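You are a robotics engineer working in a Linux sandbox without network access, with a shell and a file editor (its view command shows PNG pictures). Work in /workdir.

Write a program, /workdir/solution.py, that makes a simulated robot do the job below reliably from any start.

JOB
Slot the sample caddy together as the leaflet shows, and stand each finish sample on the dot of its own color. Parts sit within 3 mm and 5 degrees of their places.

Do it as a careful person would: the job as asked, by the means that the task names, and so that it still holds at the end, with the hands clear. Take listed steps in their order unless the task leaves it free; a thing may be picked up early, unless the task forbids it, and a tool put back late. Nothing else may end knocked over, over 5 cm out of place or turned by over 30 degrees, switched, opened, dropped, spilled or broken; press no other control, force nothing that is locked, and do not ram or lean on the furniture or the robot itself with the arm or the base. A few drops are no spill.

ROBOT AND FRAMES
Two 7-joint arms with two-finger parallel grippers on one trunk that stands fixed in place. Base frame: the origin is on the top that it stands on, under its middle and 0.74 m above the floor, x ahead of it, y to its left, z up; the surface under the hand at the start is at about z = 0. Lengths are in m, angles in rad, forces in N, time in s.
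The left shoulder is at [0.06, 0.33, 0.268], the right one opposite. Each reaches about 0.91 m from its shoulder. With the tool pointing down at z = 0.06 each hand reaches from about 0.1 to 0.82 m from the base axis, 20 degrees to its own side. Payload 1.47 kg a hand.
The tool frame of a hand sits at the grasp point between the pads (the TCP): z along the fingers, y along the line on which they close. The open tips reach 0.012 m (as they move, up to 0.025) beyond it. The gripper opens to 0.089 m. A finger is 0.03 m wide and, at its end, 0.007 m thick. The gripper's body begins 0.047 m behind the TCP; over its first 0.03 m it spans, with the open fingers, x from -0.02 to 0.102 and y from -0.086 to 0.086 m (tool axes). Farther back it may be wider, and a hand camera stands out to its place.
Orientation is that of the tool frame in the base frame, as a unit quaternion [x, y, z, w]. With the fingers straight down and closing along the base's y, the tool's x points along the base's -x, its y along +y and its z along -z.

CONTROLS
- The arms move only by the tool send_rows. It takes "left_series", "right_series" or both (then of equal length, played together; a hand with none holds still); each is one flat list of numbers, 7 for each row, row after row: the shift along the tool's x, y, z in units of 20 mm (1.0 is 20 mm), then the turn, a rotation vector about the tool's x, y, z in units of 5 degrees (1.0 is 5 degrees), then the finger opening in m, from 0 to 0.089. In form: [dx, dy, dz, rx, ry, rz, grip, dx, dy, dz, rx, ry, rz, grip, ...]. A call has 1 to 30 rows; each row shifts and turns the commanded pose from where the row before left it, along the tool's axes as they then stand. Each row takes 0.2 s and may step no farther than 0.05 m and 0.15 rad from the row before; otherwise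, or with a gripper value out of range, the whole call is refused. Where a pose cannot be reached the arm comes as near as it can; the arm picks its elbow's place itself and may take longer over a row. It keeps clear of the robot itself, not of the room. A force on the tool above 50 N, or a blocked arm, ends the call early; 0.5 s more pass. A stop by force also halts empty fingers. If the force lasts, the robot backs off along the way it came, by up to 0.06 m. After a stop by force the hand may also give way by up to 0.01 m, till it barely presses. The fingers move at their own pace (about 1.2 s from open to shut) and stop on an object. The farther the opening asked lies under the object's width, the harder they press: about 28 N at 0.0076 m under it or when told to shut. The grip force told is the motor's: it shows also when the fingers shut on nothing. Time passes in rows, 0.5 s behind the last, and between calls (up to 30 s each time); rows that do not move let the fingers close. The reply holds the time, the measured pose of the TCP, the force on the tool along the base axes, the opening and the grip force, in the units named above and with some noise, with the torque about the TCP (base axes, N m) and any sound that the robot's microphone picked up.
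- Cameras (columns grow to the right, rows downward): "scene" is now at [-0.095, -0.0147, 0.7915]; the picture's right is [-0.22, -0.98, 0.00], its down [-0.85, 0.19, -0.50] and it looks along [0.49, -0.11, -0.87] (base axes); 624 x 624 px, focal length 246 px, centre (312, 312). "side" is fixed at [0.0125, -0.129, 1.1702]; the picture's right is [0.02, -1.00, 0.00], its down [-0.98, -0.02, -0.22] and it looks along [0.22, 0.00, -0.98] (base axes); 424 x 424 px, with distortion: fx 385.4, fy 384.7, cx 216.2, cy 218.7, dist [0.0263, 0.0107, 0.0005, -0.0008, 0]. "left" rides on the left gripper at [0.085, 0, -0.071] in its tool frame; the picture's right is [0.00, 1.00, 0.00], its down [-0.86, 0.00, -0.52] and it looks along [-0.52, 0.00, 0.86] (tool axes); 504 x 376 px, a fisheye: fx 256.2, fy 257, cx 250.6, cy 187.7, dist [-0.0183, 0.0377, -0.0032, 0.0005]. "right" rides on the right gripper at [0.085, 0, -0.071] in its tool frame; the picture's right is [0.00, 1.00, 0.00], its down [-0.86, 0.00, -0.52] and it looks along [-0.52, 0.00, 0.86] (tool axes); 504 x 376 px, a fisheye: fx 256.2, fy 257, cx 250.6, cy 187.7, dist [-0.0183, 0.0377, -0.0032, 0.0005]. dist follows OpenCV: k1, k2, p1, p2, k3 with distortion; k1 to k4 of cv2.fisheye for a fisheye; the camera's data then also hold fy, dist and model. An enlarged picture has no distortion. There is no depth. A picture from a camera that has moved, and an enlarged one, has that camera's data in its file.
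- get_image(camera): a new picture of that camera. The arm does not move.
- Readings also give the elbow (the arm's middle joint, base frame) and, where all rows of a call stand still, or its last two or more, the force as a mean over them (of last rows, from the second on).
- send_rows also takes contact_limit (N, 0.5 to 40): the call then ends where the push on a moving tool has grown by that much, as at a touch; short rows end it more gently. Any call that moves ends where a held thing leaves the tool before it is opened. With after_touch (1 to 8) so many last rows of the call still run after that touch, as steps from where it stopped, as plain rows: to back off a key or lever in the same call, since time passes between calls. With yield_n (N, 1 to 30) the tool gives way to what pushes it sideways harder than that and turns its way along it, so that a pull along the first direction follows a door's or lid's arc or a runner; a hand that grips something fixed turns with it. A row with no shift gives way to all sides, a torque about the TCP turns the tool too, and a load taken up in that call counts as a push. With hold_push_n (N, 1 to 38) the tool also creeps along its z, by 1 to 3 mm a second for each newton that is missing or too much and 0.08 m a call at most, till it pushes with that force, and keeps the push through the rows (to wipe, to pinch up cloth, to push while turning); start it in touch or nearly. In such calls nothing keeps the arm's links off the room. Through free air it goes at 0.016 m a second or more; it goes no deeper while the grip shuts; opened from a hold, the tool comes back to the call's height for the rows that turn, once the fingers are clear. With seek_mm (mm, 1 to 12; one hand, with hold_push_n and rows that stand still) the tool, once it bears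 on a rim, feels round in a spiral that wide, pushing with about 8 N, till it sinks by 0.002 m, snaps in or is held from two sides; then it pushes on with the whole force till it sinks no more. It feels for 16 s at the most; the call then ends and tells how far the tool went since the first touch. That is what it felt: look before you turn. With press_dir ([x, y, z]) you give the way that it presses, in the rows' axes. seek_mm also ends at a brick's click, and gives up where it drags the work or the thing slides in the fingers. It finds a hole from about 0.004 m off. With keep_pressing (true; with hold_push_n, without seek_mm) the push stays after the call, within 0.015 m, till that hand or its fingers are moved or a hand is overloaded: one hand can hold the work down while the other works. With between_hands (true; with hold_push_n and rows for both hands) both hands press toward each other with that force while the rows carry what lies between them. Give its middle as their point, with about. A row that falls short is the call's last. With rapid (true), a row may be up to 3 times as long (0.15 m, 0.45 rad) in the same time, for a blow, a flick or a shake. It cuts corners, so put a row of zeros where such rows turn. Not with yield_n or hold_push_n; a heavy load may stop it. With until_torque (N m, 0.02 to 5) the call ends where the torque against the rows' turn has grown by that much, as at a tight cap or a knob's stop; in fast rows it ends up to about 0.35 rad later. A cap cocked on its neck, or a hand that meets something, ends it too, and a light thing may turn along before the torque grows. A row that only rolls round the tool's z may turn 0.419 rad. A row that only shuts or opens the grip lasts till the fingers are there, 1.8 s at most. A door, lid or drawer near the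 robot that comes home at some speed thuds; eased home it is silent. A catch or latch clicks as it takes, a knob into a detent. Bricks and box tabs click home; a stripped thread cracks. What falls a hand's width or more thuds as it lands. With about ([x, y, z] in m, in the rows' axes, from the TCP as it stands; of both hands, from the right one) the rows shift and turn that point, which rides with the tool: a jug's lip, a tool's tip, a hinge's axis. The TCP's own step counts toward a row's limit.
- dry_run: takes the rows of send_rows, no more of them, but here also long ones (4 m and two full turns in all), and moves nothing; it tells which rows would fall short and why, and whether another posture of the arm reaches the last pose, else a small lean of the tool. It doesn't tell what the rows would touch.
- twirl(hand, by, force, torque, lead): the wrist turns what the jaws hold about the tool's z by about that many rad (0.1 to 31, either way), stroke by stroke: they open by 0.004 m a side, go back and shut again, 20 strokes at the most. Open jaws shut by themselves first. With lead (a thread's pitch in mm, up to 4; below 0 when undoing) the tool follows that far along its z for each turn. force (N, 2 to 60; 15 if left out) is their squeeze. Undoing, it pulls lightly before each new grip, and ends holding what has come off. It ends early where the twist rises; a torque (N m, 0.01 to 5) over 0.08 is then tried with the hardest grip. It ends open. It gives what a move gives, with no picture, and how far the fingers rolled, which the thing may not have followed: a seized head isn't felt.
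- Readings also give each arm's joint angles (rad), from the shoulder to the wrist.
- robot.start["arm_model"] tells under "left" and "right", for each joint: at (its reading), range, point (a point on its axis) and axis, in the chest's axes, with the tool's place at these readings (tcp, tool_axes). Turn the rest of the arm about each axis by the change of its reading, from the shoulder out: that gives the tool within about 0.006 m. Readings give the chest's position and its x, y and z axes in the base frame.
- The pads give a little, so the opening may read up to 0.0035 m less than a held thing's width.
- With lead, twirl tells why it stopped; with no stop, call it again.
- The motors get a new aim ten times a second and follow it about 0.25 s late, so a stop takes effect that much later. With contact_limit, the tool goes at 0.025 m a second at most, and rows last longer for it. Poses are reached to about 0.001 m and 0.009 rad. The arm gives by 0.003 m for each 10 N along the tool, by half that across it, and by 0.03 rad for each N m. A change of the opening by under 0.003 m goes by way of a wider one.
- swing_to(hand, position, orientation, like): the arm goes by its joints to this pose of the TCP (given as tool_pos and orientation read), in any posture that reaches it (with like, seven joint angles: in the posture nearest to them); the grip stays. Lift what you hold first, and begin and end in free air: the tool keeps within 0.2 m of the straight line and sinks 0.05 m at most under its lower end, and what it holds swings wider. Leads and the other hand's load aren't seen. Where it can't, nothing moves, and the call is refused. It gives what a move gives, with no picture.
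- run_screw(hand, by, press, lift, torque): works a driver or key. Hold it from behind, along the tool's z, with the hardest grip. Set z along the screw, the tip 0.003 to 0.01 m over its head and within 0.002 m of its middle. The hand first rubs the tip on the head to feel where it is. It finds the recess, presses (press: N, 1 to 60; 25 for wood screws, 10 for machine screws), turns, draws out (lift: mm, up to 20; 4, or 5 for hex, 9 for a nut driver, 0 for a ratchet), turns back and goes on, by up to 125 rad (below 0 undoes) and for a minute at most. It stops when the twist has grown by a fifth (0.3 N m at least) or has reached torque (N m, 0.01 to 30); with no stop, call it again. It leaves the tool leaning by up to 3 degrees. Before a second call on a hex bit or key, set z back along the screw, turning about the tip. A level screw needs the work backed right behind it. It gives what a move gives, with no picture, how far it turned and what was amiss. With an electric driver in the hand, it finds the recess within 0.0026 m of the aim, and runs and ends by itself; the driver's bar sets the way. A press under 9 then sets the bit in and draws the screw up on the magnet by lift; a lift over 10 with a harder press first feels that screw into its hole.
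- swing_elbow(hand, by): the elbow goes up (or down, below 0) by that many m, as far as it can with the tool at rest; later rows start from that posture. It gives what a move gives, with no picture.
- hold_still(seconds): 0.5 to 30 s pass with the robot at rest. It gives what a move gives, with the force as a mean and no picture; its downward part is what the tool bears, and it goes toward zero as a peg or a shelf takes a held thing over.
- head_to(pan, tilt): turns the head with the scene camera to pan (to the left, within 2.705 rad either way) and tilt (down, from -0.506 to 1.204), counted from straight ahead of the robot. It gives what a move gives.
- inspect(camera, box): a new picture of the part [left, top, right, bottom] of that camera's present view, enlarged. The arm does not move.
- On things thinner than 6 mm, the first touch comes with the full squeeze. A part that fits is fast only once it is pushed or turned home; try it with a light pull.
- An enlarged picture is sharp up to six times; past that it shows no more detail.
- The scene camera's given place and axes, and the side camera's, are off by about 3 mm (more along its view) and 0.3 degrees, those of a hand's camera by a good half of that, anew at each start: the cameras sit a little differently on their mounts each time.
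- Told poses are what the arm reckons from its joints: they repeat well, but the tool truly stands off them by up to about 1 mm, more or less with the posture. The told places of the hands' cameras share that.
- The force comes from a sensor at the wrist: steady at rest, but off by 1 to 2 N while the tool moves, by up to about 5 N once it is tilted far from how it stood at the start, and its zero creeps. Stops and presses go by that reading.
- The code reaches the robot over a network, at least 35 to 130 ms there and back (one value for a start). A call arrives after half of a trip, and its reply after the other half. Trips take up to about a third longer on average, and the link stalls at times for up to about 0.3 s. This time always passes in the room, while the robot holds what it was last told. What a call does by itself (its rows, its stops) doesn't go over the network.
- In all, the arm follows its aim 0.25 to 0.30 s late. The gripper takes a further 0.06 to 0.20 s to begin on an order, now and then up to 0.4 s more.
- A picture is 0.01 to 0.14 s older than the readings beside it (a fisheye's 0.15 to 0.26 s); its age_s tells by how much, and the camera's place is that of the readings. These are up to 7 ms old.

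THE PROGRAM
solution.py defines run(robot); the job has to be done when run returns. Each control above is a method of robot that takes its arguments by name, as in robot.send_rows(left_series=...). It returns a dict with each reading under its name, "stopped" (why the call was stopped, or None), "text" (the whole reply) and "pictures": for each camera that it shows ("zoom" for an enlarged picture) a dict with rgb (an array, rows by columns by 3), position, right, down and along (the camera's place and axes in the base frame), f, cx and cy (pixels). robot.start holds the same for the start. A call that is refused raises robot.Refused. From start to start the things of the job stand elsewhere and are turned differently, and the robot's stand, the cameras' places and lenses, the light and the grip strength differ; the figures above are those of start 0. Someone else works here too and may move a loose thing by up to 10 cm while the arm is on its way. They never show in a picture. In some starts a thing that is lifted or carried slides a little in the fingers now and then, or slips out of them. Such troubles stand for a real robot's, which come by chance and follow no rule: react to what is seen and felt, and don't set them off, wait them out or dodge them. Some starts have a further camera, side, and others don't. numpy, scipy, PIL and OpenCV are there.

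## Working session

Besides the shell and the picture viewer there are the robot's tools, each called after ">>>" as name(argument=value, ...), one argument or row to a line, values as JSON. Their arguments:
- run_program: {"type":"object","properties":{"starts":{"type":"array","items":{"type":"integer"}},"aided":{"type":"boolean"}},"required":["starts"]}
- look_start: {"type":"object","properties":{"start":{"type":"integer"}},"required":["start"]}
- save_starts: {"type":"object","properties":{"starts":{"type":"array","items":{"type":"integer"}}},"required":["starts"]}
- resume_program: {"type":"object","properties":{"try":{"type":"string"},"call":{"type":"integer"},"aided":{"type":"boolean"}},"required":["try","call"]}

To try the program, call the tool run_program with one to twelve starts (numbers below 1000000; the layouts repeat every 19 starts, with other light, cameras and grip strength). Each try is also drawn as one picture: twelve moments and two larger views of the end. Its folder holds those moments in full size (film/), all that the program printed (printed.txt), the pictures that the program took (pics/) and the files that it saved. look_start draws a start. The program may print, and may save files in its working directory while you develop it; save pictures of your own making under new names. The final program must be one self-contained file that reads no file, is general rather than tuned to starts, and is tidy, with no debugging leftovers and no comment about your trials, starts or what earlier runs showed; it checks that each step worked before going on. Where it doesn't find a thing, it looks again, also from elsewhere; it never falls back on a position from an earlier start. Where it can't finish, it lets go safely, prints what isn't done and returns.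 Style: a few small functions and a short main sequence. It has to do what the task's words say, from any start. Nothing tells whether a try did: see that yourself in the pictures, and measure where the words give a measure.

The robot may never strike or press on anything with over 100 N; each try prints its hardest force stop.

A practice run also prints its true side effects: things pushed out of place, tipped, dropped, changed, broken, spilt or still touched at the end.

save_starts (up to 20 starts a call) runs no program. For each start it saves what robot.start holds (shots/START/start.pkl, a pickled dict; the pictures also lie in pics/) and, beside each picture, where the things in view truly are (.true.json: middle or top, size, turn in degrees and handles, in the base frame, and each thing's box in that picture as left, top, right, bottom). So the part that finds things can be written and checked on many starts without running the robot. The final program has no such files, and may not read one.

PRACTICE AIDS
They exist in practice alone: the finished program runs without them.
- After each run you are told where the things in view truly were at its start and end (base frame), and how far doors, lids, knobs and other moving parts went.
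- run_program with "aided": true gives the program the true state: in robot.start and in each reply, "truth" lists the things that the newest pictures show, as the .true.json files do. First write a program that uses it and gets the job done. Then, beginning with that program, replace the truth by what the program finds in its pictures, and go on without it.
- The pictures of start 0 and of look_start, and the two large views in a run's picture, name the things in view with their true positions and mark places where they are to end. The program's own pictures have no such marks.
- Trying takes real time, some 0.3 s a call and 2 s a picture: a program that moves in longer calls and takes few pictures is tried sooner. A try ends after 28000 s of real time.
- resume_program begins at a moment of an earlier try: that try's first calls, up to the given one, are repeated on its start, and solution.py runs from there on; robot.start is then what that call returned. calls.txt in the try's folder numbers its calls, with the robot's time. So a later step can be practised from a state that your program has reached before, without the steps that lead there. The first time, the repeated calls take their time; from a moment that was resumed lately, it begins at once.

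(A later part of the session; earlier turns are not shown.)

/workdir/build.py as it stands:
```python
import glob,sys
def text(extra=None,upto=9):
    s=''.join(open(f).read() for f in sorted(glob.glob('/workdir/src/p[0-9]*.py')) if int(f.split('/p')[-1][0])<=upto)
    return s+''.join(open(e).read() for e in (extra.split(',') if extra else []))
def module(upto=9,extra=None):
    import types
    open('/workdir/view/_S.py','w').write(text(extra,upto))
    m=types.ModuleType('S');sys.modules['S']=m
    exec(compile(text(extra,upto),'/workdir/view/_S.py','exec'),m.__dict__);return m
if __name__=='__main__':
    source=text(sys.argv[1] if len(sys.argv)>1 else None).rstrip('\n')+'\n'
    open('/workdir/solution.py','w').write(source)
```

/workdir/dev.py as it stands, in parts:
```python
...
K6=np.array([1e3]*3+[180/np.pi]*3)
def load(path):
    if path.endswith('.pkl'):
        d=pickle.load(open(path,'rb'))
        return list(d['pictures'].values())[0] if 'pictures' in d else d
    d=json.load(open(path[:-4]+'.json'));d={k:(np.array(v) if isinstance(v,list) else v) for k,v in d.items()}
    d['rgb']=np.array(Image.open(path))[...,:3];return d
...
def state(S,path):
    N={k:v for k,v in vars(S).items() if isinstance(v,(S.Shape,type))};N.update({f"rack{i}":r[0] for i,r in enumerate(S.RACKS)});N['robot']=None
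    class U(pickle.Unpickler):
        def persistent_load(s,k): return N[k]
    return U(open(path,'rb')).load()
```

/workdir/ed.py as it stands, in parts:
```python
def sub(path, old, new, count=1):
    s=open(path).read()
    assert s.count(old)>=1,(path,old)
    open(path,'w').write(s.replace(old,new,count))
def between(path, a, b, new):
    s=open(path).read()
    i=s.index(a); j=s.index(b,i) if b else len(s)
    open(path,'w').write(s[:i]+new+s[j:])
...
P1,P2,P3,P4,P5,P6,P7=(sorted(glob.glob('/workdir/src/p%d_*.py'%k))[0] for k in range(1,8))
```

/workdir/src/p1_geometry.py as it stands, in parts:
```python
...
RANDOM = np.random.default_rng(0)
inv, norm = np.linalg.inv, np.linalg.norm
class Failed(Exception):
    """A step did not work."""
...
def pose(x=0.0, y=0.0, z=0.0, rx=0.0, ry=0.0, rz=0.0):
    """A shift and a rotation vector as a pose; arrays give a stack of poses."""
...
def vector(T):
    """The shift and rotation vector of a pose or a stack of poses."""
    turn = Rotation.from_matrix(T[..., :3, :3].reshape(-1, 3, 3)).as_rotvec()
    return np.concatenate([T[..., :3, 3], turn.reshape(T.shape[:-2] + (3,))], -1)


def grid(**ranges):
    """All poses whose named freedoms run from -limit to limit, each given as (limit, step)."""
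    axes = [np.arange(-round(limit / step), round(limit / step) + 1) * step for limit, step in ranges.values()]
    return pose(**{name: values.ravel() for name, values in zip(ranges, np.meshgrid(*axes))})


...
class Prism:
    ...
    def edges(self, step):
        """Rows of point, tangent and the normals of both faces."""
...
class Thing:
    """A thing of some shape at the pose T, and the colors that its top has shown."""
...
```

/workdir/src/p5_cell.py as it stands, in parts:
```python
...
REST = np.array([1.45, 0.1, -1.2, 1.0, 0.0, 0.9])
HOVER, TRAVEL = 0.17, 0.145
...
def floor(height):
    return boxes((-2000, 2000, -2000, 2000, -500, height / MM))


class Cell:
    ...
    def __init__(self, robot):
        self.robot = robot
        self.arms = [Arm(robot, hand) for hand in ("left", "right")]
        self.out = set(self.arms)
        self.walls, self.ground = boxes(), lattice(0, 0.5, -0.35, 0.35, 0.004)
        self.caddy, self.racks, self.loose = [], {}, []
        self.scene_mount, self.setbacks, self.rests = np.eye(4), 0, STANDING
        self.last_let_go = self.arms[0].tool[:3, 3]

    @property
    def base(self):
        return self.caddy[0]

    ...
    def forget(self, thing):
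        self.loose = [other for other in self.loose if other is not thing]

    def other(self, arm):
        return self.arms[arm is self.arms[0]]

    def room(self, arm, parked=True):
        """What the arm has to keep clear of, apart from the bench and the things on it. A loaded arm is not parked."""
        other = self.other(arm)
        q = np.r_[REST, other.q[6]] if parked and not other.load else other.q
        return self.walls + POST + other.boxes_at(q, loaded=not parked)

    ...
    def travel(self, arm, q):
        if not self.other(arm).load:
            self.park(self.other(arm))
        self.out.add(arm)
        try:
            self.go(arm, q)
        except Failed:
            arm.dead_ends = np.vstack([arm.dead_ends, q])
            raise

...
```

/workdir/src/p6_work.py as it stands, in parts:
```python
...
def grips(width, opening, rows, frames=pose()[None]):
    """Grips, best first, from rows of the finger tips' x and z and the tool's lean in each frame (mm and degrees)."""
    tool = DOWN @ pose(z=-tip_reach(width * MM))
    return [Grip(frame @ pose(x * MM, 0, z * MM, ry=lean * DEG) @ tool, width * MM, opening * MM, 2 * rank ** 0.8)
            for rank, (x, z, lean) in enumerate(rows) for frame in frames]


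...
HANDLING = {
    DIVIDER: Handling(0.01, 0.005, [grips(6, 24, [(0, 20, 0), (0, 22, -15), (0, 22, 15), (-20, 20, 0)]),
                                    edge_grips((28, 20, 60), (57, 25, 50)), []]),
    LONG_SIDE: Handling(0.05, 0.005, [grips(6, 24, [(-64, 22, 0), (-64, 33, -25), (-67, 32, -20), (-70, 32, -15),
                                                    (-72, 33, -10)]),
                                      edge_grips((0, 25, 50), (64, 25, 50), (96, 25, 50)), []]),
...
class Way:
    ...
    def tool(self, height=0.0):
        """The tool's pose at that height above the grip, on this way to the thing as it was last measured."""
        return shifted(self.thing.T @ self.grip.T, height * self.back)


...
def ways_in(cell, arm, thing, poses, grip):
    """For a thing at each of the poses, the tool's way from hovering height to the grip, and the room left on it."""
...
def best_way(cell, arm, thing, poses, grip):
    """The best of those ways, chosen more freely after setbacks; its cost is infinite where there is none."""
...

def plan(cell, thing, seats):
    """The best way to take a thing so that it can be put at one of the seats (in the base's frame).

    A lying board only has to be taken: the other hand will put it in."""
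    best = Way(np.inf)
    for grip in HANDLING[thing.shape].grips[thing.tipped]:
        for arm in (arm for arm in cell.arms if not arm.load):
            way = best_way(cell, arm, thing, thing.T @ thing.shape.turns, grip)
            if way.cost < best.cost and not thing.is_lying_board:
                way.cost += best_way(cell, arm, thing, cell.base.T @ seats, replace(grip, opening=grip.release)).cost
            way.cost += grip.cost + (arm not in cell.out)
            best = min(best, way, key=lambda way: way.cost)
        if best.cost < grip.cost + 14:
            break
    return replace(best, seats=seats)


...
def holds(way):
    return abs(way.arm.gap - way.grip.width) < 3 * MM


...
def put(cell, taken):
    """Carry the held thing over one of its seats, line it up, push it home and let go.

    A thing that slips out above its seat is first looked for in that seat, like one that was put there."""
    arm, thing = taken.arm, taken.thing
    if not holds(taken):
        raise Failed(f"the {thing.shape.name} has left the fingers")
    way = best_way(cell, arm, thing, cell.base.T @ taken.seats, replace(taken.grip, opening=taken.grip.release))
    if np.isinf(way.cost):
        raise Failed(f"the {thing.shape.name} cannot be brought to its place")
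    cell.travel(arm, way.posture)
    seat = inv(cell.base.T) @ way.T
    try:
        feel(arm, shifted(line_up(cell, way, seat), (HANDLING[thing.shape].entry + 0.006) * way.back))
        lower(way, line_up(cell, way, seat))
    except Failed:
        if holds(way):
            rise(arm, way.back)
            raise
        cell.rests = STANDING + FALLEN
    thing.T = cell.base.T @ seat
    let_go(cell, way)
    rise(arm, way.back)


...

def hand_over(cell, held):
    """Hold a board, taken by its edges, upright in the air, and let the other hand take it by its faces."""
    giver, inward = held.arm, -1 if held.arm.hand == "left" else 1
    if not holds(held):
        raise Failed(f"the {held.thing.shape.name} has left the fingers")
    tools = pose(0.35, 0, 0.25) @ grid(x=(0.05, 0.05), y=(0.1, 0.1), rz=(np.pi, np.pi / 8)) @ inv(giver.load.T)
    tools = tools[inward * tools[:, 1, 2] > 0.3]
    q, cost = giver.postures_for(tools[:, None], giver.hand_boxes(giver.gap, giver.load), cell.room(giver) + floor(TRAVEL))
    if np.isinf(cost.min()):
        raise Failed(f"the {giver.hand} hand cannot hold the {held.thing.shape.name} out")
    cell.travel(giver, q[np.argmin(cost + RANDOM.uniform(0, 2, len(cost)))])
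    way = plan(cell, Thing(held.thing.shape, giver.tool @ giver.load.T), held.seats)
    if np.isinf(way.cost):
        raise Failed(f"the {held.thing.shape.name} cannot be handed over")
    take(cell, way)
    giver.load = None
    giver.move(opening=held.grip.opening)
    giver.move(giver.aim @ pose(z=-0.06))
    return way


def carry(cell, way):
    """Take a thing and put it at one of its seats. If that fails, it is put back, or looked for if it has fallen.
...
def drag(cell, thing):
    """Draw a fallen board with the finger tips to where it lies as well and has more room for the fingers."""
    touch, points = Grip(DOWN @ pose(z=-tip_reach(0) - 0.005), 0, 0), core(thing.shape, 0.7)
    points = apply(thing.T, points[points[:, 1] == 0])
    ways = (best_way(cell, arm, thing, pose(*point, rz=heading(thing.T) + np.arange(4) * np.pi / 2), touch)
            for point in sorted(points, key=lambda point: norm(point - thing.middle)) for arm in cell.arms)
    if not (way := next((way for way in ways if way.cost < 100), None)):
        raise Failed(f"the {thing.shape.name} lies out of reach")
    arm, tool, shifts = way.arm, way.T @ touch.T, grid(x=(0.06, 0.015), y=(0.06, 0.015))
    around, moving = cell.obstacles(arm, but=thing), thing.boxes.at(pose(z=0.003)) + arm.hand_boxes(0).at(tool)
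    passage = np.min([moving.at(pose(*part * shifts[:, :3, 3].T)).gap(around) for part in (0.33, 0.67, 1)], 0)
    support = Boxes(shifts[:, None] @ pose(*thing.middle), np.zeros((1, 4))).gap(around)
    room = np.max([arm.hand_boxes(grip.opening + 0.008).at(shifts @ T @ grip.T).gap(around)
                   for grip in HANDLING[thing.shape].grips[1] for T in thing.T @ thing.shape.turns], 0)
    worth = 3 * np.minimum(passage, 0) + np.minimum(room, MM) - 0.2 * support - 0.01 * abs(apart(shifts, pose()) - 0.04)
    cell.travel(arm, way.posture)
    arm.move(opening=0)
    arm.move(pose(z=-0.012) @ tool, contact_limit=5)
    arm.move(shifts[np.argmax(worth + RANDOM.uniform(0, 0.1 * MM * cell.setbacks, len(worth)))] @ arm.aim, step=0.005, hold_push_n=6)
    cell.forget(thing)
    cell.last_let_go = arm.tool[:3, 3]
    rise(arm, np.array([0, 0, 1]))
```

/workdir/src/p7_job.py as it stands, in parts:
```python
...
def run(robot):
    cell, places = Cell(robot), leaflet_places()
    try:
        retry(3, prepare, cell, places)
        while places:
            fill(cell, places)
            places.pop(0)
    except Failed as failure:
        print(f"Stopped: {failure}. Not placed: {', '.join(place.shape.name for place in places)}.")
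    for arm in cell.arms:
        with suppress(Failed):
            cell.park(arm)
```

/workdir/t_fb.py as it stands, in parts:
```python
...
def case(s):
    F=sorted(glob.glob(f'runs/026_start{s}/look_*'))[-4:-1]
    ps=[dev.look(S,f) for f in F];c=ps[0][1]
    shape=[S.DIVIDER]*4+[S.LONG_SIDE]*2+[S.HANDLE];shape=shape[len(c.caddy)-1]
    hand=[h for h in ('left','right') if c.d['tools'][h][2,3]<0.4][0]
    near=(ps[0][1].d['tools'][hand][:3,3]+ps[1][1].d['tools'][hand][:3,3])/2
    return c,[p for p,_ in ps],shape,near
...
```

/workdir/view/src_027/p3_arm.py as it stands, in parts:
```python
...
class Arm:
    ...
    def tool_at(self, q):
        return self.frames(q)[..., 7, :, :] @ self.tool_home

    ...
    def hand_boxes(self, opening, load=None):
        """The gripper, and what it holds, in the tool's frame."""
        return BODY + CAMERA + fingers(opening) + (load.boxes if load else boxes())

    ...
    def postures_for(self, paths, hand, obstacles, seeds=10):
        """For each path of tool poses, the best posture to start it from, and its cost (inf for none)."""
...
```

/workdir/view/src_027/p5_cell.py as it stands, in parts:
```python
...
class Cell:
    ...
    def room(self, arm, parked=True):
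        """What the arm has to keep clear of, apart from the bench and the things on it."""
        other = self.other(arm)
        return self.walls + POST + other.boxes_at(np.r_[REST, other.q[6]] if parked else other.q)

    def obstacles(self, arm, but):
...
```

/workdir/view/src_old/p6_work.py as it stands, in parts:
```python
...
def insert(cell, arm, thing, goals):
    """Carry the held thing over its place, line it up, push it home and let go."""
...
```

```bash
cd /workdir; cat fake.py t_plan.py t_fb.py dev.py ed.py lg.sh ev.sh; ls runs | tail -30
```

```text
"""A cell built from a saved start and its true places, with a robot that only keeps its joint angles."""
import pickle,numpy as np
from truth import truth
def cell_for(S,i):
    class R:
        Refused=ValueError
    r=R();r.start=pickle.load(open(f'/workdir/shots/{i}/start.pkl','rb'))
    c=S.Cell(r);p=c.picture(r.start['pictures']['scene'])
    c.bench,c.ground,c.walls=S.find_bench(p,p.screens)
    T=truth(i);yaw=-0.1047
    TR=[S.pose(*np.mean([t['centre'][:2] for t in T if t['name'] in n],0),rz=yaw) for n in (['short divider'],['long side','handle panel'])]
    base=TR[0]@S.pose(0,-0.2455,0.02)
    c.caddy=[S.Thing(S.BASE,base)]
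    c.start_walls=c.walls
    c.walls=c.walls[:3]+S.boxes((-8,300,-217,217,-50,315)).at(base@S.pose(0.219,0,-0.02,ry=S.LEAFLET_LEAN))
    for (shape,boards),t in zip(S.RACKS,TR):
        c.racks[shape]=shape.boxes[:1].at(t);c.loose+=[S.Thing(b.shape,t@b.T) for b in boards]
    for t in T:
        sh=S.CLIP if 'clip' in t['name'] else S.SAMPLE if 'sample' in t['name'] else None
        if sh: c.loose.append(S.Thing(sh,S.pose(*t['centre'][:2],rz=np.radians(t['yaw'])),[t['name'].split()[0]]))
    for a in c.arms:
        a.reading=dict(a.reading)
        def swing(q,a=a): a.reading[f'{a.hand}_joint angles']=list(q);a.aim=a.tool_at(np.array(q));a.swings=getattr(a,'swings',0)+1
        a.swing=swing
    return c
def places(S):
    MM=S.MM
    return ([(S.DIVIDER,S.pose(0,y*MM)) for y in S.SLOTS_Y]+[(S.LONG_SIDE,S.pose(x*MM,rz=np.pi/2)) for x in S.SIDES_X]+[(S.HANDLE,S.pose(rz=np.pi/2))]
      +[(S.CLIP,S.pose(x*MM,y*MM,38*MM)) for x in S.SIDES_X for y in (96,-96)]+[(S.SAMPLE,S.pose(x*MM,y*MM)) for x,y in S.DOTS])
import build,time,fake,sys
from dev import *
S=build.module();MM=S.MM
FALL=sys.argv[1]=='fall';rng=np.random.default_rng(int(sys.argv[2]))
_route=S.Arm.route
def route(a,goal,obstacles,height):
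    try: return _route(a,goal,obstacles,height)
    except S.Failed:
        ends=np.array([a.q,goal]);hand=a.hand_boxes(a.gap,a.load);pl=hand.at(a.tool_at(ends))
        0 and print('ROUTE',a.hand,'load',bool(a.load),*ends,'clear',a.clearance(ends,hand,obstacles)*1e3,'hand',pl.gap(obstacles)*1e3,'low',pl.lowest()*1e3,'tools',*a.tool_at(ends)[:,:3,3]*1e3,*a.tool_at(ends)[:,:3,2],'line',a.room_left(np.linspace(*ends,12),obstacles,height)*1e3);raise
S.Arm.route=route
def fall(c,t):
    att=S.ATTITUDES[t.shape][1 if t.shape is S.SAMPLE or rng.random()<0.7 else 2]
    obst=c.things(but=t)+c.room(c.arms[0])+c.room(c.arms[1])+c.arms[0].balls[c.arms[0].link<1]+c.arms[1].balls[c.arms[1].link<1]
    for _ in range(50):
        a,yaw=rng.uniform(0,2*np.pi,2)
        if t.shape is S.SAMPLE and rng.random()<0.6: yaw=a+np.pi/2
        d=np.linspace(0,rng.uniform(0.03,0.16),60)
        Ts=S.pose(t.T[0,3]+d*np.cos(a),t.T[1,3]+d*np.sin(a),rz=yaw)@att
        g=t.shape.boxes.at(Ts).gap(obst)
        if g[0]>0:
            k=np.argmax(g<0)-1 if (g<0).any() else -1
            t.T=Ts[k];return g[k]
for i in map(int,sys.argv[3:]):
    c=fake.cell_for(S,i);t0=time.time();line=f'{i}: '
    w=c.walls;c.walls=c.start_walls
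    try:
        for a in c.arms: c.park(a,height=min(0.24,a.tool[2,3]-0.04))
    except S.Failed as e: line+=f'PARK {e} '
    c.walls=w
    order=['grey','brown','black','white','yellow','red']
    def carry(c,way):
        global line
        t=way.thing;arm=way.arm;g=[n for n,x in enumerate(S.HANDLING[t.shape].grips[t.tipped]) if x is way.grip][0]
        c.travel(arm,way.posture);arm.load=S.Thing(t.shape,S.inv(way.grip.T))
        try:
            w2=S.best_way(c,arm,t,c.base.T@way.seats,S.replace(way.grip,opening=way.grip.release));c.travel(arm,w2.posture)
        finally: arm.load=None
        t.T=w2.T
        line+=f' {t.shape.name.split()[-1][0]}{arm.hand[0].upper()}{g}({way.cost:.0f})'+(f'{(t.middle[:2]*1e3).round()}' if FALL and t.middle[2]<0.045 else '')
    for k,p in enumerate(S.leaflet_places()):
        shape=p.shape;goals=p.T@shape.turns
        ts=[t for t in c.loose if t.shape is shape and (shape is not S.SAMPLE or t.colors[0]==order[k-11])]
        if ts and FALL and shape in S.BOARDS: c.loose.remove(ts[0])
        elif ts:
            if FALL:
                ts=ts[:1];g=fall(c,ts[0]);line+=f'\n   {shape.name} {ts[0].middle[:2]*1e3} up {ts[0].T[2,2]:.0f} gap {g*1e3:.0f}:'
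            t=ts[0]
            try:
                for _ in range(7):
                    way=S.next_way(c,ts,goals)
                    try: carry(c,way)
                    except S.Failed as e: line+=' (no route)';continue
                    if way.seats is goals: t=way.thing;break
                    line+='>' if way.thing in ts else '>other>'
                else: line+=' [LOOP]'
            except S.Failed as e: line+=f' [{shape.name} {t.T[:2,3]} {e}]'
            c.loose.remove(t)
        c.caddy.append(S.Thing(shape,c.base.T@goals[S.RANDOM.integers(shape.symmetry)]))
    print(line,f'{time.time()-t0:.0f}s swings',sum(getattr(a,'swings',0) for a in c.arms),flush=True)
import glob,numpy as np,cv2,dev,build,time,sys,pickle
S=build.module()
from dev import K6
def case(s):
    F=sorted(glob.glob(f'runs/026_start{s}/look_*'))[-4:-1]
    ps=[dev.look(S,f) for f in F];c=ps[0][1]
    shape=[S.DIVIDER]*4+[S.LONG_SIDE]*2+[S.HANDLE];shape=shape[len(c.caddy)-1]
    hand=[h for h in ('left','right') if c.d['tools'][h][2,3]<0.4][0]
    near=(ps[0][1].d['tools'][hand][:3,3]+ps[1][1].d['tools'][hand][:3,3])/2
    return c,[p for p,_ in ps],shape,near
if __name__=='__main__':
    ims=[];out={}
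    for s in (104,105,106,101,102,95,97,92):
        c,ps,shape,near=case(s)
        views=[c.view(p) for p in ps]
        fits=[]
        for k in range(int(sys.argv[1])):
            t=time.time();f=S.find_board(views,shape,near,c.caddy+c.loose);fits.append(f)
            print(s,shape.name,S.Thing(shape,f.T).middle*1e3,'x',f.T[:3,0],'n',f.T[:3,1],f'share {f.share:.2f} shown {f.shown:.2f} close {f.closeness:.2f} t {time.time()-t:.1f}')
        f=max(fits,key=lambda f:f.closeness);out[s]=f.T
        ims.append(dev.overlay(S,ps[1],[(shape,f.T,views[1][1])],1)[:300])
    dev.sheet(ims,'view/a.png',4);pickle.dump(out,open('view/fallen.pkl','wb'))
import json,pickle,glob,numpy as np,cv2
from PIL import Image
np.set_printoptions(suppress=True,precision=2,linewidth=200)
K6=np.array([1e3]*3+[180/np.pi]*3)
def load(path):
    if path.endswith('.pkl'):
        d=pickle.load(open(path,'rb'))
        return list(d['pictures'].values())[0] if 'pictures' in d else d
    d=json.load(open(path[:-4]+'.json'));d={k:(np.array(v) if isinstance(v,list) else v) for k,v in d.items()}
    d['rgb']=np.array(Image.open(path))[...,:3];return d
def shapes(S): return {s.name:s for s in (S.DIVIDER,S.LONG_SIDE,S.HANDLE,S.CLIP,S.SAMPLE,S.BASE,S.RACKS[0][0],S.RACKS[1][0])}
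def look(S,path):
    """(picture, cell) as they were when that picture was taken"""
    d=pickle.load(open(path,'rb'));p=S.Picture(d['data']);p.T=d['T'];p.mat=d['mat'];p.screens=S.Boxes(*d['screens'])
    c=S.Cell.__new__(S.Cell);N=shapes(S)
    c.caddy=[S.Thing(N[n],T) for n,T in d['caddy']];c.loose=[S.Thing(N[n],T,col) for n,T,col in d['loose']]
    c.racks={N[n]:S.Boxes(*b) for n,b in d['racks'].items()};c.bench=d['bench'];c.walls=S.Boxes(*d['walls'])
    g=d['ground'];n=int(round(np.linalg.norm(g[1,0]-g[0,0])/0.004))+1;m=int(round(np.linalg.norm(g[0,1]-g[0,0])/0.004))+1
    c.ground=g[0,0]+np.linspace(0,1,n)[:,None,None]*(g[1,0]-g[0,0])+np.linspace(0,1,m)[None,:,None]*(g[0,1]-g[0,0])
    c.d=d
    return p,c
def overlay(S,pic,items,sc=2):
    im=cv2.resize(np.asarray(pic.data['rgb'],np.uint8),None,fx=sc,fy=sc,interpolation=cv2.INTER_CUBIC)
    im=((im/255.)**0.75*255).astype(np.uint8)
    for shape,T,screens in items:
        e=S.in_view(pic,screens,S.front_edges(pic,shape,T),T)
        if not len(e): continue
        uv,n,s=S.edge_pixels(pic,e,T);px=np.maximum(0.0003*s,2.0);m,st=S.nearest_edges(pic,uv,n,px)
        ok=np.clip(st/0.03-0.7,0,1)/(1+(m/(0.4*px))**2)>0.35
        for (u,v),o in zip(uv*sc-0.5,ok): cv2.circle(im,(int(u*16),int(v*16)),12,(0,255,0) if o else (255,0,0),-1,cv2.LINE_AA,4)
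    return im
def sheet(ims,name,cols=2):
    h=max(i.shape[0] for i in ims);w=max(i.shape[1] for i in ims)
    ims=[np.pad(i,((0,h-i.shape[0]),(0,w-i.shape[1]),(0,0))) for i in ims]
    while len(ims)%cols: ims.append(ims[0]*0)
    Image.fromarray(np.vstack([np.hstack(ims[k:k+cols]) for k in range(0,len(ims),cols)])).save(name)
def state(S,path):
    N={k:v for k,v in vars(S).items() if isinstance(v,(S.Shape,type))};N.update({f"rack{i}":r[0] for i,r in enumerate(S.RACKS)});N['robot']=None
    class U(pickle.Unpickler):
        def persistent_load(s,k): return N[k]
    return U(open(path,'rb')).load()
def sub(path, old, new, count=1):
    s=open(path).read()
    assert s.count(old)>=1,(path,old)
    open(path,'w').write(s.replace(old,new,count))
def between(path, a, b, new):
    s=open(path).read()
    i=s.index(a); j=s.index(b,i) if b else len(s)
    open(path,'w').write(s[:i]+new+s[j:])
import glob
P1,P2,P3,P4,P5,P6,P7=(sorted(glob.glob('/workdir/src/p%d_*.py'%k))[0] for k in range(1,8))
#!/bin/bash
# lg.sh RUN FROM TO [WIDTH]
L=$(ls -d /workdir/runs/$1*/ | head -1)log.txt
awk -v a=$2 -v b=$3 '{n=substr($2,2)+0; if($2 ~ /^#/ && n>=a && n<=b) print}' $L | grep -v "picture " | sed -e "s/'press_dir': \[[^]]*\]//" -e 's/  */ /g' | cut -d' ' -f2- | cut -c1-${4:-190}
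#!/bin/bash
# ev.sh RUN [FROM] : the events of a run from the first trouble on
L=$(ls -d /workdir/runs/$1*/ | head -1)log.txt
grep -E "FAILED|DROPPED| plan |=====|put done|put_back|clip_attitude|is_gone|thud" $L | awk -v a=${2:-0} '{n=substr($2,2)+0; if(n>=a) print}' | sed -e 's/  */ /g' -e 's/ q \[[^]]*\]//' -e 's/(array.*//' | cut -d' ' -f2- | uniq | cut -c1-170
024_start98
024_start99
025_start104
025_start105
025_start106
025_start107
026_start100
026_start101
026_start102
026_start103
026_start104
026_start105
026_start106
026_start107
026_start92
026_start95
026_start97
026_start98
027_start108
027_start109
027_start110
027_start111
027_start112
027_start113
027_start114
027_start115
027_start116
027_start117
027_start118
027_start119
```

```bash
cd /workdir; (OMP_NUM_THREADS=1 python3 t_plan.py x 1 0 1 2 3 4 > view/p0.txt 2>&1 &) ; OMP_NUM_THREADS=1 python3 t_fb.py 1 2>&1 | cut -c1-200; sleep 5; cat view/p0.txt
```

```text
104 short divider [453.25 270.1   22.48] x [ 0.98 -0.17 -0.  ] n [ 0. -0.  1.] share 0.94 shown 0.48 close 0.87 t 3.0
105 short divider [368.69   3.33  23.74] x [ 1.   -0.05  0.  ] n [-0.  0.  1.] share 0.90 shown 1.00 close 0.82 t 3.0
106 long side [315.47 -31.52  27.6 ] x [ 0.99 -0.13  0.  ] n [-0.    0.01  1.  ] share 0.81 shown 0.98 close 0.79 t 3.1
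101 handle panel [414.92 -53.37  28.1 ] x [ 0.99  0.15 -0.  ] n [-0.    0.01  1.  ] share 0.81 shown 0.98 close 0.78 t 3.1
102 long side [350.89 -38.43  15.23] x [-0.99  0.11  0.  ] n [0.06 0.49 0.87] share 0.93 shown 0.77 close 0.83 t 3.1
95 short divider [366.63  15.61  25.66] x [ 1.   -0.06 -0.  ] n [-0.   -0.09  1.  ] share 0.88 shown 1.00 close 0.76 t 3.0
97 short divider [369.37 364.94  30.87] x [ 0.99 -0.11 -0.01] n [0.11 0.99 0.02] share 0.94 shown 1.00 close 0.79 t 2.9
92 long side [404.07  72.96  89.41] x [-0.59 -0.52 -0.61] n [-0.04 -0.74  0.67] share 0.65 shown 0.99 close 0.55 t 2.9
0:  dL0(7) dL0(5) dL0(6) dL0(6) sL0(8) sR2(15) pR0(5) cR0(10) cR0(9) cL0(11) cR0(11) sL0(8) sL0(7) sR0(8) sR0(8) sR0(8) 8s swings 45
1:  dL0(7) dL0(6) dL0(6) dL0(6) sR0(9) sR1(11) pR0(5) cL1(15) cR1(16) cL14(27) cR2(19) sR0(6) sR0(8) sR0(6) sR1(19) sR0(8) 9s swings 47
2:  dL0(7) dL0(6) dL0(6) dL0(6) sL0(7) sL1(11) pL0(5) cL0(10) cL0(10) cL10(23) cL0(10) sL0(7) sL0(8) sR0(8) sL0(9) sL0(8) 8s swings 40
```

```bash
cd /workdir; ls runs/027_start115 | grep -E "state|calls"; ls runs/027_start118 | grep -E "state|calls"; ./lg.sh 027_start115 138 162 170; ./lg.sh 027_start118 74 90 170; ls runs/026_start105 | grep state
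```

```text
calls.txt
state_00_78.pkl
state_01_103.pkl
state_02_128.pkl
calls.txt
state_00_42.pkl
state_01_70.pkl
#138 send_rows right 243.5 [380.1 76.4 62. ] F [-0.4, 0.0, 0.5] gap 0.0061 23.2 
#139 send_rows right 245.4 [379.6 75.9 225.8] F [-0.8, 0.1, -0.1] gap 0.0061 23.6 
#140 swing_to right 247.1 [ 355.3 -154.6 225.4] F [-0.2, 0.2, 0.2] gap 0.0061 23.0 
#143 refine track caddy [ 351.97 -186.87 19.72 0.01 0.14 -5.85] share 0.91 shown 0.93 close 0.83 moved [ 0.16 -0.23 -0.28 0.01 0.14 0.13]
#143 refine look_twice caddy [ 351.97 -186.87 19.72 0.01 0.14 -5.85] share 0.93 shown 0.95 close 0.80 moved [ 0. 0. -0. -0. -0. -0.]
#143 refine track short divider [ 354.89 -154.85 179.8 0.11 -0.21 -6. ] share 0.97 shown 0.53 close 0.82 moved [ 0.16 -0.24 0.33 0.04 -0.07 0.04]
#143 refine measure_held short divider [ 354.83 -154.87 179.5 0.09 -0.13 -6.01] share 0.97 shown 0.86 close 0.82 moved [ 0.1 -0.27 0.02 0.01 0.02 0.03]
#143 line_up tool off home [ 1.51 0.26 -159.87 -0.11 -0.22 0.19] lag [-0.1 0.32 -0.2 -0.11 0.12 0.1 ]
#144 send_rows right 253.7 [ 355.6 -154.9 122.1] F [-0.6, 0.1, 0.5] gap 0.0 19.8 {'contact_limit': 6} stopped in row 4 (right hand): the held thing left the tool; the com
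#145 send_rows right 254.9 [ 355.5 -154.9 121.9] F [-0.6, 0.1, 0.5] gap 0.0128 0.0 
#146 send_rows right 256.3 [ 355.5 -155. 194.5] F [-0.5, 0.1, 0.1] gap 0.0128 0.0 
#146 put done at [ 355.24 -155.04 40. ] tipped 0
#149 refine track caddy [ 352.09 -187.14 19.64 0.2 0.19 -5.89] share 0.92 shown 0.94 close 0.82 moved [ 0.14 -0.26 -0.36 0.19 0.2 -0.04]
#149 refine look_twice caddy [ 352.09 -187.14 19.64 0.2 0.19 -5.89] share 0.90 shown 0.89 close 0.74 moved [-0. 0. 0. -0. -0. 0.]
#149 refine track short divider [ 353.58 -155.41 21.45 -0.52 1.11 -5.57] share 0.37 shown 0.85 close 0.31 moved [-1.78 -0.27 1.7 -0.77 0.88 0.31]
#149 locate short divider [ 356.81 -154.49 23.77 1.45 0.32 -6.03] share 0.39 shown 0.83 close 0.34 moved [ 1.34 0.98 -1.98 1.24 0.19 -0.14]
#150 send_rows right 259.8 [ 355.6 -154.9 224.2] F [-0.5, 0.0, 0.3] gap 0.0128 0.1 
#153 refine track caddy [ 352.16 -187.25 19.98 0.18 0.09 -5.81] share 0.88 shown 0.93 close 0.82 moved [ 0.08 -0.09 -0.02 0.17 0.1 0.08]
#153 refine look_twice caddy [ 352.16 -187.25 19.98 0.18 0.09 -5.81] share 0.88 shown 0.95 close 0.74 moved [ 0. 0. -0. -0. -0. -0.]
#153 refine track short divider [ 357.13 -156.29 18.21 0.47 -0.08 -5.06] share 0.24 shown 0.68 close 0.24 moved [ 1.82 -0.71 -1.86 0.3 -0.16 0.75]
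#153 locate short divider [ 355.43 -160.43 24.8 -2.48 -0.1 -5.96] share 0.38 shown 0.88 close 0.30 moved [ 0.54 -4.98 -1.26 -2.64 -0.33 -0.15]
#153 is_seated no (FAILED-like)
#153 plan short divider at [ 355.44 -159.57 44.78] tipped 0 axis [0. 0.04 1. ] arm right grip [-0. 0. 45. 0. 0. 0.] q [ 0.54 -0.41 0.01 2.45 -0.04 1.13 0.67] cost 8 
#154 swing_to right 265.7 [ 355.4 -157.9 225.3] F [-0.5, 0.1, 0.1] gap 0.0128 0.1 
#155 send_rows right 267.2 [ 345.1 -258.4 229.4] F [-0.4, -0.1, -0.1] gap 0.0239 0.1 
#157 refine track short divider [ 356.12 -162.31 24.87 -0.13 4.87 173.78] share 0.20 shown 0.88 close 0.17 moved [-0.88 1.8 -0.01 0.73 0.01 -0.2 ]
#157 locate short divider [ 386.57 -165.52 24.99 -0.93 -12.28 173.77] share 0.29 shown 0.89 close 0.30 moved [-31.5 1.83 -0.02 -10.56 -0.04 0.13]
#157 search finish sample [ -89.63 -261.61 0. -0. 0. 1.12] share 0.62 shown 0.52
#157 search corner clip [ -86.59 -228.28 0. 0. -0. -5.4 ] share 0.47 shown 0.99
#157 take FAILED the short divider is not where it was
#158 swing_to right 273.8 [ 517.1 -495.7 224.9] F [-0.4, 0.2, 0.1] gap 0.0239 0.0 
#159 swing_to right 275.0 [ 485. -615.5 226. ] F [-0.4, 1.1, 0.5] gap 0.0239 0.0 
#162 swing_to right 278.8 [ 640.2 -404.9 315.6] F [-0.4, 0.7, 0.1] gap 0.0239 0.0 
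#74 refine track short divider [380.1 377.05 15.95 -0.02 -0.21 173.95] share 0.94 shown 0.73 close 0.81 moved [-0.47 -0.29 -0.05 -0.14 0.01 -0.07]
#75 send_rows left 121.8 [380. 377.3 225.6] F [-0.4, -0.4, 0.1] gap 0.0241 0.1 
#76 send_rows left 127.1 [380.2 376.9 106.5] F [-0.4, -0.5, 0.2] gap 0.0241 0.0 {'contact_limit': 6} 
#78 refine track short divider [380.14 376.94 16.07 -0.12 -0.12 173.87] share 0.87 shown 0.83 close 0.74 moved [-0.06 0.1 0.13 0.06 0.06 -0.08]
#78 locate short divider [380.11 376.56 15.95 -0.09 0.71 173.86] share 0.88 shown 0.84 close 0.74 moved [-0.07 0.48 -0. 0.61 0.08 -0.09]
#79 send_rows left 130.9 [380.2 377.1 61.3] F [-0.6, -0.5, 0.2] gap 0.0241 0.0 {'contact_limit': 6} 
#80 send_rows left 132.3 [380.1 377.1 61.1] F [-0.7, -0.7, 0.3] gap 0.0059 27.4 
#81 send_rows left 134.4 [379.4 376.8 225.1] F [-0.5, -0.5, 0.0] gap 0.0 22.8 stopped in row 6 (left hand): the held thing left the tool; the commanded pose is now the me
#81 put FAILED the short divider has left the fingers
#81 put FAILED the short divider has left the fingers
#81 put FAILED the short divider has left the fingers
#81 put FAILED the short divider has left the fingers
#81 plan short divider at [380.12 376.91 36.07] tipped 0 axis [-0. -0. 1.] arm left grip [-0. 0. 45. 0. 0. 0.] q [ 0.99 -0.9 -0.9 2.47 -0.67 1.38 -2.77] cost 9 
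#82 swing_to left 138.5 [380.3 376.2 225.2] F [-0.8, -0.2, 0.1] gap 0.0 22.1 
#83 send_rows left 139.9 [369.2 276.8 225. ] F [-0.6, 0.2, -0.1] gap 0.0241 0.0 
#85 refine track short divider [383.01 376. 16.1 -0.42 -0.08 -6.88] share 0.15 shown 0.73 close 0.14 moved [ 2.95 -0.63 0.02 -0.5 -0.04 -0.75]
#85 locate short divider [366.75 370.16 16.08 8.35 -0.56 -6.02] share 0.32 shown 0.71 close 0.37 moved [-12.6 -8.17 0.03 8.28 -0.04 0.1 ]
#85 search corner clip [377.48 456.09 -0. 0. 0. 57.8 ] share 0.57 shown 0.66
#85 take FAILED the short divider is not where it was
#86 swing_to left 146.2 [273.8 480.6 332.2] F [-0.4, -0.4, 0.2] gap 0.0241 0.0 
#87 swing_to left 148.8 [278.8 546.1 347.9] F [-0.6, -0.5, -0.2] gap 0.0241 0.0 
#88 swing_to left 149.6 [278.6 545.8 347.9] F [-0.6, -0.5, 0.2] gap 0.0241 0.0 
#90 search corner clip [410. 445.91 -0. -0. 0. 19.29] share 0.65 shown 0.87
#90 search finish sample [474.78 400.55 23.31 26.16 -68.2 37.6 ] share 0.49 shown 0.77
state_00_44.pkl
```

```bash
cd /workdir; cat > t_lb.py <<'EOF'
"""Offline: planning for boards that lie where they fell."""
import glob,numpy as np,dev,build,time,sys,pickle,fake
S=build.module()
from dev import K6
import t_fb
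t_fb.S=S
F=pickle.load(open('view/fallen.pkl','rb'))
def cell(s):
    c0,ps,shape,near=t_fb.case(s)
    c,places=dev.state(S,sorted(glob.glob(f'runs/026_start{s}/state_*'))[-1])
    c.out=set(c.arms);c.last_let_go=near;c.caddy=c0.caddy;c.loose=c0.loose;c.setbacks=1
    for a in c.arms:
        a.reading=dict(a.reading);a.reading[f'{a.hand}_joint angles']=list(c0.d['q'][a.hand]);a.load=None
        def swing(q,a=a): 
            a.reading[f'{a.hand}_joint angles']=list(q);a.aim=a.tool_at(np.array(q))
            a.reading[f'{a.hand}_tool_pos']=a.aim[:3,3];a.reading[f'{a.hand}_orientation']=S.Rotation.from_matrix(a.aim[:3,:3]).as_quat()
        def move(*t,a=a,opening=None,**k):
            if opening is not None: a.reading[f'{a.hand}_finger_gap']=opening
            if t: print('      move',a.hand,(t[-1][:3,3]-a.aim[:3,3])*1e3,k);a.aim=t[-1]
        a.swing=swing;a.move=move
    return c,places,shape
def take(c,w):
    c.travel(w.arm,w.posture);w.arm.load=S.Thing(w.thing.shape,S.inv(w.grip.T));c.forget(w.thing);w.arm.reading[f'{w.arm.hand}_finger_gap']=w.grip.width
    print('   take',w.arm.hand,'grip',S.vector(w.grip.T)[:3]*1e3,'z',w.grip.T[:3,2],f'w {w.grip.width*1e3:.0f} cost {w.cost:.0f}','tool',(w.T@w.grip.T)[:3,3]*1e3,'q',w.posture)
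S.take=take
for s in map(int,sys.argv[1:]):
    c,places,shape=cell(s);t=S.Thing(shape,F[s]);c.loose.insert(0,t);t0=time.time()
    seats=places[0].T@shape.turns
    print(s,shape.name,t.middle*1e3,'tipped',t.tipped,'caddy',len(c.caddy))
    for k in range(3):
        way=S.plan(c,t,seats)
        try:
            if np.isinf(way.cost):
                before={a:a.aim for a in c.arms}
                moves=[]
                for a in c.arms:
                    def move(*tt,a=a,m=a.move,**k):
                        if 'hold_push_n' in k: moves.append(tt[0]@S.inv(a.aim))
                        m(*tt,**k)
                    a.move=move
                S.drag(c,t);t.T=moves[0]@t.T;c.loose.insert(0,t);continue
            take(c,way)
            if t.is_lying_board:
                w=S.hand_over(c,way);print('   giver q',way.arm.q,'tool',way.arm.aim[:3,3]*1e3,way.arm.aim[:3,2]);way=w
            w2=S.best_way(c,way.arm,way.thing,c.base.T@seats,S.replace(way.grip,opening=way.grip.release));c.travel(way.arm,w2.posture);print('   put',w2.cost)
            break
        except S.Failed as e: print('   FAILED',e);break
    print(f'   {time.time()-t0:.0f}s')
EOF
OMP_NUM_THREADS=1 python3 t_lb.py 104 105 106 101 102 95 97 2>&1 | cut -c1-220
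```

```text
104 short divider [453.25 270.1   22.48] tipped 1 caddy 1
   take left grip [ 28.  -19.6  20. ] z [ 0.  1. -0.] w 60 cost 7 tool [425.73 274.92  42.16] q [ 0.13 -0.29  0.02  2.45  0.    0.99 -0.03]
   FAILED the short divider cannot be handed over
   1s
105 short divider [368.69   3.33  23.74] tipped 1 caddy 1
   take right grip [ 28.  -19.6  20. ] z [ 0.  1. -0.] w 60 cost 4 tool [340.66   4.77  43.24] q [ 0.87 -0.07  0.    2.22 -0.01  0.99  0.93]
   FAILED the short divider cannot be handed over
   1s
106 long side [315.47 -31.52  27.6 ] tipped 1 caddy 6
   take right grip [ 64.   -20.93  25.  ] z [ 0.  1. -0.] w 50 cost 5 tool [251.95 -23.35  48.39] q [ 1.25 -0.33 -0.22  2.46 -0.09  1.    1.21]
   take left grip [-64.   0.  47.] z [ 0.  0. -1.] w 6 cost 11 tool [340.87  75.51 297.  ] q [ 0.96 -0.31 -0.18  1.87 -0.05  1.58 -1.96]
      move right [ 22.96 -55.43   0.  ] {}
   giver q [ 0.44  0.49 -0.06  1.83  1.59  1.59  2.39] tool [490.1   49.72 275.  ] [-0.38  0.92 -0.  ]
   put 5.454117184235665
   1s
101 handle panel [414.92 -53.37  28.1 ] tipped 1 caddy 7
   take right grip [ 96.   -20.93  25.  ] z [ 0.  1. -0.] w 50 cost 8 tool [319.92 -67.21  49.04] q [ 1.04 -0.3  -0.24  2.44 -0.09  1.    0.72]
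   take left grip [-25.   0. 120.] z [ 0.  0. -1.] w 6 cost 9 tool [332.32 -17.68 370.  ] q [ 1.08 -0.01 -0.18  1.34 -0.    1.81 -1.45]
      move right [ 42.43 -42.43   0.  ] {}
   giver q [0.2  0.64 0.17 1.6  1.21 1.87 2.45] tool [475.11  10.65 275.  ] [-0.71  0.71 -0.  ]
   put 4.036509049290849
   1s
102 long side [350.89 -38.43  15.23] tipped 1 caddy 6
   take right grip [96.   -8.08 20.34] z [0.   0.87 0.5 ] w 46 cost 28 tool [446.32 -48.97  24.42] q [ 0.69  0.06 -0.07  2.07  0.01  1.01 -2.41]
   FAILED the right hand cannot hold the long side out
   0s
95 short divider [366.63  15.61  25.66] tipped 1 caddy 3
   take right grip [ 28.  -19.6  20. ] z [ 0.  1. -0.] w 60 cost 8 tool [338.6   15.72  45.22] q [ 0.86 -0.1   0.01  2.27  0.07  0.91  0.9 ]
   FAILED the short divider cannot be handed over
   1s
97 short divider [369.37 364.94  30.87] tipped 0 caddy 4
   take left grip [-0.  0. 45.] z [ 0.  0. -1.] w 6 cost 7 tool [369.47 364.41  55.86] q [-0.1  -0.54  0.01  2.55 -0.02  1.14 -0.19]
   put 4.056684674096164
   0s
```

```bash
cd /workdir; cat > t_x.py <<'EOF'
import sys
args=sys.argv[1:];sys.argv=sys.argv[:1]
from t_lb import *
_bw=S.best_way
def bw(c,arm,t,poses,grip):
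    w=_bw(c,arm,t,poses,grip)
    if c.other(arm).load:
        print('      bw',arm.hand,poses[0][:3,3]*1e3,grip.T[:3,3]*1e3,f'{w.cost:.0f}',S.ways_in(c,arm,t,poses,grip)[1]*1e3)
    return w
S.best_way=bw
sys.argv+=args
exec(open('t_lb.py').read().split("S.take=take\n")[1])
EOF
OMP_NUM_THREADS=1 python3 t_x.py 104 105 106 2>&1 | cut -c1-200
```

```text
104 short divider [453.25 270.1   22.48] tipped 1 caddy 1
   take left grip [ 28.  -19.6  20. ] z [ 0.  1. -0.] w 60 cost 7 tool [425.73 274.92  42.16] q [ 0.13 -0.29  0.02  2.45  0.    0.99 -0.03]
      bw right [300.   0. 250.] [-0.  0. 45.] inf [-11. -11.]
      bw right [300.   0. 250.] [-6.47  0.   46.15] inf [-10.47 -19.72]
      bw right [300.   0. 250.] [ 6.47  0.   46.15] inf [-19.72 -10.47]
      bw right [300.   0. 250.] [-20.   0.  45.] 33 [  9.  -26.4]
      bw right [393.05  67.33  20.  ] [-20.   0.  45.] inf [-55.33 -42.  ]
   FAILED the short divider cannot be handed over
   1s
105 short divider [368.69   3.33  23.74] tipped 1 caddy 1
   take right grip [ 28.  -19.6  20. ] z [ 0.  1. -0.] w 60 cost 4 tool [340.66   4.77  43.24] q [ 0.87 -0.07  0.    2.22 -0.01  0.99  0.93]
      bw left [300.   0. 250.] [-0.  0. 45.] inf [-11. -11.]
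      bw left [300.   0. 250.] [-6.47  0.   46.15] inf [-10.47 -19.72]
      bw left [300.   0. 250.] [ 6.47  0.   46.15] inf [-19.72 -10.47]
      bw left [300.   0. 250.] [-20.   0.  45.] 31 [  9.  -26.4]
      bw left [342.44 -81.83  20.  ] [-20.   0.  45.] inf [-40.39 -66.15]
   FAILED the short divider cannot be handed over
   1s
106 long side [315.47 -31.52  27.6 ] tipped 1 caddy 6
   take right grip [ 64.   -20.93  25.  ] z [ 0.  1. -0.] w 50 cost 5 tool [251.95 -23.35  48.39] q [ 1.25 -0.33 -0.22  2.46 -0.09  1.    1.21]
      bw left [400. 100. 250.] [-64.   0.  47.] 4 [ 35.88 -26.4 ]
      bw left [347.66 170.21  20.  ] [-64.   0.  47.] 6 [13.5 13.5]
   take left grip [-64.   0.  47.] z [ 0.  0. -1.] w 6 cost 11 tool [340.87  75.51 297.  ] q [ 0.96 -0.31 -0.18  1.87 -0.05  1.58 -1.96]
      move right [ 22.96 -55.43   0.  ] {}
   giver q [ 0.44  0.49 -0.06  1.83  1.59  1.59  2.39] tool [490.1   49.72 275.  ] [-0.38  0.92 -0.  ]
   put 5.454117184235665
   1s
```

```bash
cd /workdir; python3 - <<'EOF'
from ed import *
sub(P5,'''        self.last_let_go = self.arms[0].tool[:3, 3]
''','''        self.last_let_go, self.holder = self.arms[0].tool[:3, 3], None
''')
sub(P5,'''        """What the arm has to keep clear of, apart from the bench and the things on it. A loaded arm is not parked."""
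        other = self.other(arm)
        q = np.r_[REST, other.q[6]] if parked and not other.load else other.q
''','''        """What the arm has to keep clear of, apart from the bench and the things on it."""
        other = self.other(arm)
        q = np.r_[REST, other.q[6]] if parked and other is not self.holder else other.q
''')
sub(P5,'''        if not self.other(arm).load:
''','''        if self.other(arm) is not self.holder:
''')
sub(P6,'''def plan(cell, thing, seats):''','''def way_to_seat(cell, arm, thing, seats, grip):
    return best_way(cell, arm, thing, cell.base.T @ seats, replace(grip, opening=grip.release))


def plan(cell, thing, seats):''')
sub(P6,'''        for arm in (arm for arm in cell.arms if not arm.load):
''','''        for arm in cell.arms:
''')
sub(P6,'''way.cost += best_way(cell, arm, thing, cell.base.T @ seats, replace(grip, opening=grip.release)).cost''','''way.cost += way_to_seat(cell, arm, thing, seats, grip).cost''')
sub(P6,'''    way = best_way(cell, arm, thing, cell.base.T @ taken.seats, replace(taken.grip, opening=taken.grip.release))
''','''    way = way_to_seat(cell, arm, thing, taken.seats, taken.grip)
''')
between(P6,'def hand_over(','def carry(','''def hold_out(cell, arm):
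    """Bring the held board upright in front of the robot, with its top free for the other hand."""
    places = pose(0.35, 0, 0.29) @ grid(x=(0.05, 0.05), y=(0.1, 0.1), z=(0.04, 0.04), rz=(np.pi, np.pi / 8))
    tools = places @ inv(arm.load.T)
    tools = tools[tools[:, 1, 2] * arm.points[0, 1] < -0.1]
    q, cost = arm.postures_for(tools[:, None], arm.hand_boxes(arm.gap, arm.load), cell.room(arm) + floor(TRAVEL))
    if np.isinf(cost.min()):
        raise Failed(f"the {arm.hand} hand cannot hold the {arm.load.shape.name} out")
    cell.travel(arm, q[np.argmin(cost + 30 * tools[:, 2, 3] + RANDOM.uniform(0, 2, len(cost)))])


def hand_over(cell, held):
    """Let the other hand take a board by its faces that this one has picked up by its edges."""
    giver, taker, shape = held.arm, cell.other(held.arm), held.thing.shape
    if not holds(held):
        raise Failed(f"the {shape.name} has left the fingers")
    hold_out(cell, giver)
    board = Thing(shape, giver.tool @ giver.load.T)
    onward = [(grip, way_to_seat(cell, taker, board, held.seats, grip).cost) for grip in HANDLING[shape].grips[0]]
    try:
        cell.holder = giver
        ways = [(best_way(cell, taker, board, board.T @ shape.turns, grip), cost) for grip, cost in onward]
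        way = min((replace(way, cost=way.cost + cost, seats=held.seats) for way, cost in ways), key=lambda way: way.cost)
        if np.isinf(way.cost):
            raise Failed(f"the {shape.name} cannot be handed over")
        take(cell, way)
    finally:
        cell.holder = None
    giver.load = None
    giver.move(opening=held.grip.opening)
    giver.move(giver.aim @ pose(z=-0.06))
    return way


''')
sub('t_lb.py','c.out=set(c.arms);','c.out=set(c.arms);c.holder=None;')
EOF
OMP_NUM_THREADS=1 python3 t_lb.py 104 105 106 101 102 95 2>&1 | cut -c1-220
```

```text
104 short divider [453.25 270.1   22.48] tipped 1 caddy 1
   take left grip [ 28.  -19.6  20. ] z [ 0.  1. -0.] w 60 cost 7 tool [425.73 274.92  42.16] q [ 0.13 -0.29  0.02  2.45  0.    0.99 -0.03]
   take right grip [-20.   0.  45.] z [ 0.  0. -1.] w 6 cost 32 tool [ 414.14 -114.14  295.  ] q [ 0.59 -0.19 -0.04  1.76 -0.01  1.57  1.34]
      move left [42.43 42.43  0.  ] {}
   giver q [ 0.41  0.54 -0.05  1.75  1.3   1.9  -0.77] tool [436.49 -23.92 270.  ] [-0.71 -0.71 -0.  ]
   put 2.8704879955670823
   2s
105 short divider [368.69   3.33  23.74] tipped 1 caddy 1
   take right grip [ 28.  -19.6  20. ] z [ 0.  1. -0.] w 60 cost 4 tool [340.66   4.77  43.24] q [ 0.77 -0.07  0.1   2.22  0.    0.99  0.92]
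   FAILED the short divider cannot be handed over
   1s
106 long side [315.47 -31.52  27.6 ] tipped 1 caddy 6
   take left grip [ 64.   -20.93  25.  ] z [ 0.  1. -0.] w 50 cost 4 tool [251.95 -23.35  48.39] q [ 1.06 -0.19  0.01  2.35  0.01  0.98  0.94]
   take right grip [-64.   0.  47.] z [ 0.  0. -1.] w 6 cost 8 tool [374.49  40.87 297.  ] q [ 0.58  0.06  0.3   1.48 -0.02  1.6   2.06]
      move left [55.43 22.96  0.  ] {}
   giver q [-0.14  0.51  0.25  1.77  0.63  2.28 -1.  ] tool [400.28 190.1  275.  ] [-0.92 -0.38 -0.  ]
   put 4.714880840443119
   2s
101 handle panel [414.92 -53.37  28.1 ] tipped 1 caddy 7
   take left grip [ 96.   -20.93  25.  ] z [ 0.  1. -0.] w 50 cost 6 tool [319.92 -67.21  49.04] q [0.98 0.05 0.01 2.08 0.   1.   1.14]
   take right grip [-25.   0. 120.] z [ 0.  0. -1.] w 6 cost 6 tool [382.32 -82.32 370.  ] q [ 0.9  -0.13 -0.21  1.48 -0.03  1.8  -1.68]
      move left [42.43 42.43  0.  ] {}
   giver q [ 0.3   0.36  0.01  2.    1.22  1.89 -0.85] tool [389.35  25.11 275.  ] [-0.71 -0.71 -0.  ]
   put 4.098170283642518
   2s
102 long side [350.89 -38.43  15.23] tipped 1 caddy 6
   take left grip [96.   -8.08 20.34] z [0.   0.87 0.5 ] w 46 cost 28 tool [446.32 -48.97  24.42] q [ 0.75  0.27  0.03  1.8  -0.01  1.08 -2.46]
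   FAILED the long side cannot be handed over
   1s
95 short divider [366.63  15.61  25.66] tipped 1 caddy 3
   take right grip [ 28.  -19.6  20. ] z [ 0.  1. -0.] w 60 cost 6 tool [338.6   15.72  45.22] q [ 0.86 -0.1   0.01  2.27  0.07  0.91  0.9 ]
   take left grip [-20.   0.  45.] z [ 0.  0. -1.] w 6 cost 36 tool [ 281.52 -107.65  295.  ] q [ 1.16  0.07 -0.07  1.47  0.    1.59 -1.65]
      move right [ 22.96 -55.43  -0.  ] {}
   giver q [ 0.46  0.03 -0.53  2.47  1.2   1.85  2.16] tool [ 356.33 -162.83  270.  ] [-0.38  0.92  0.  ]
   put 3.5955321669642637
   2s
```

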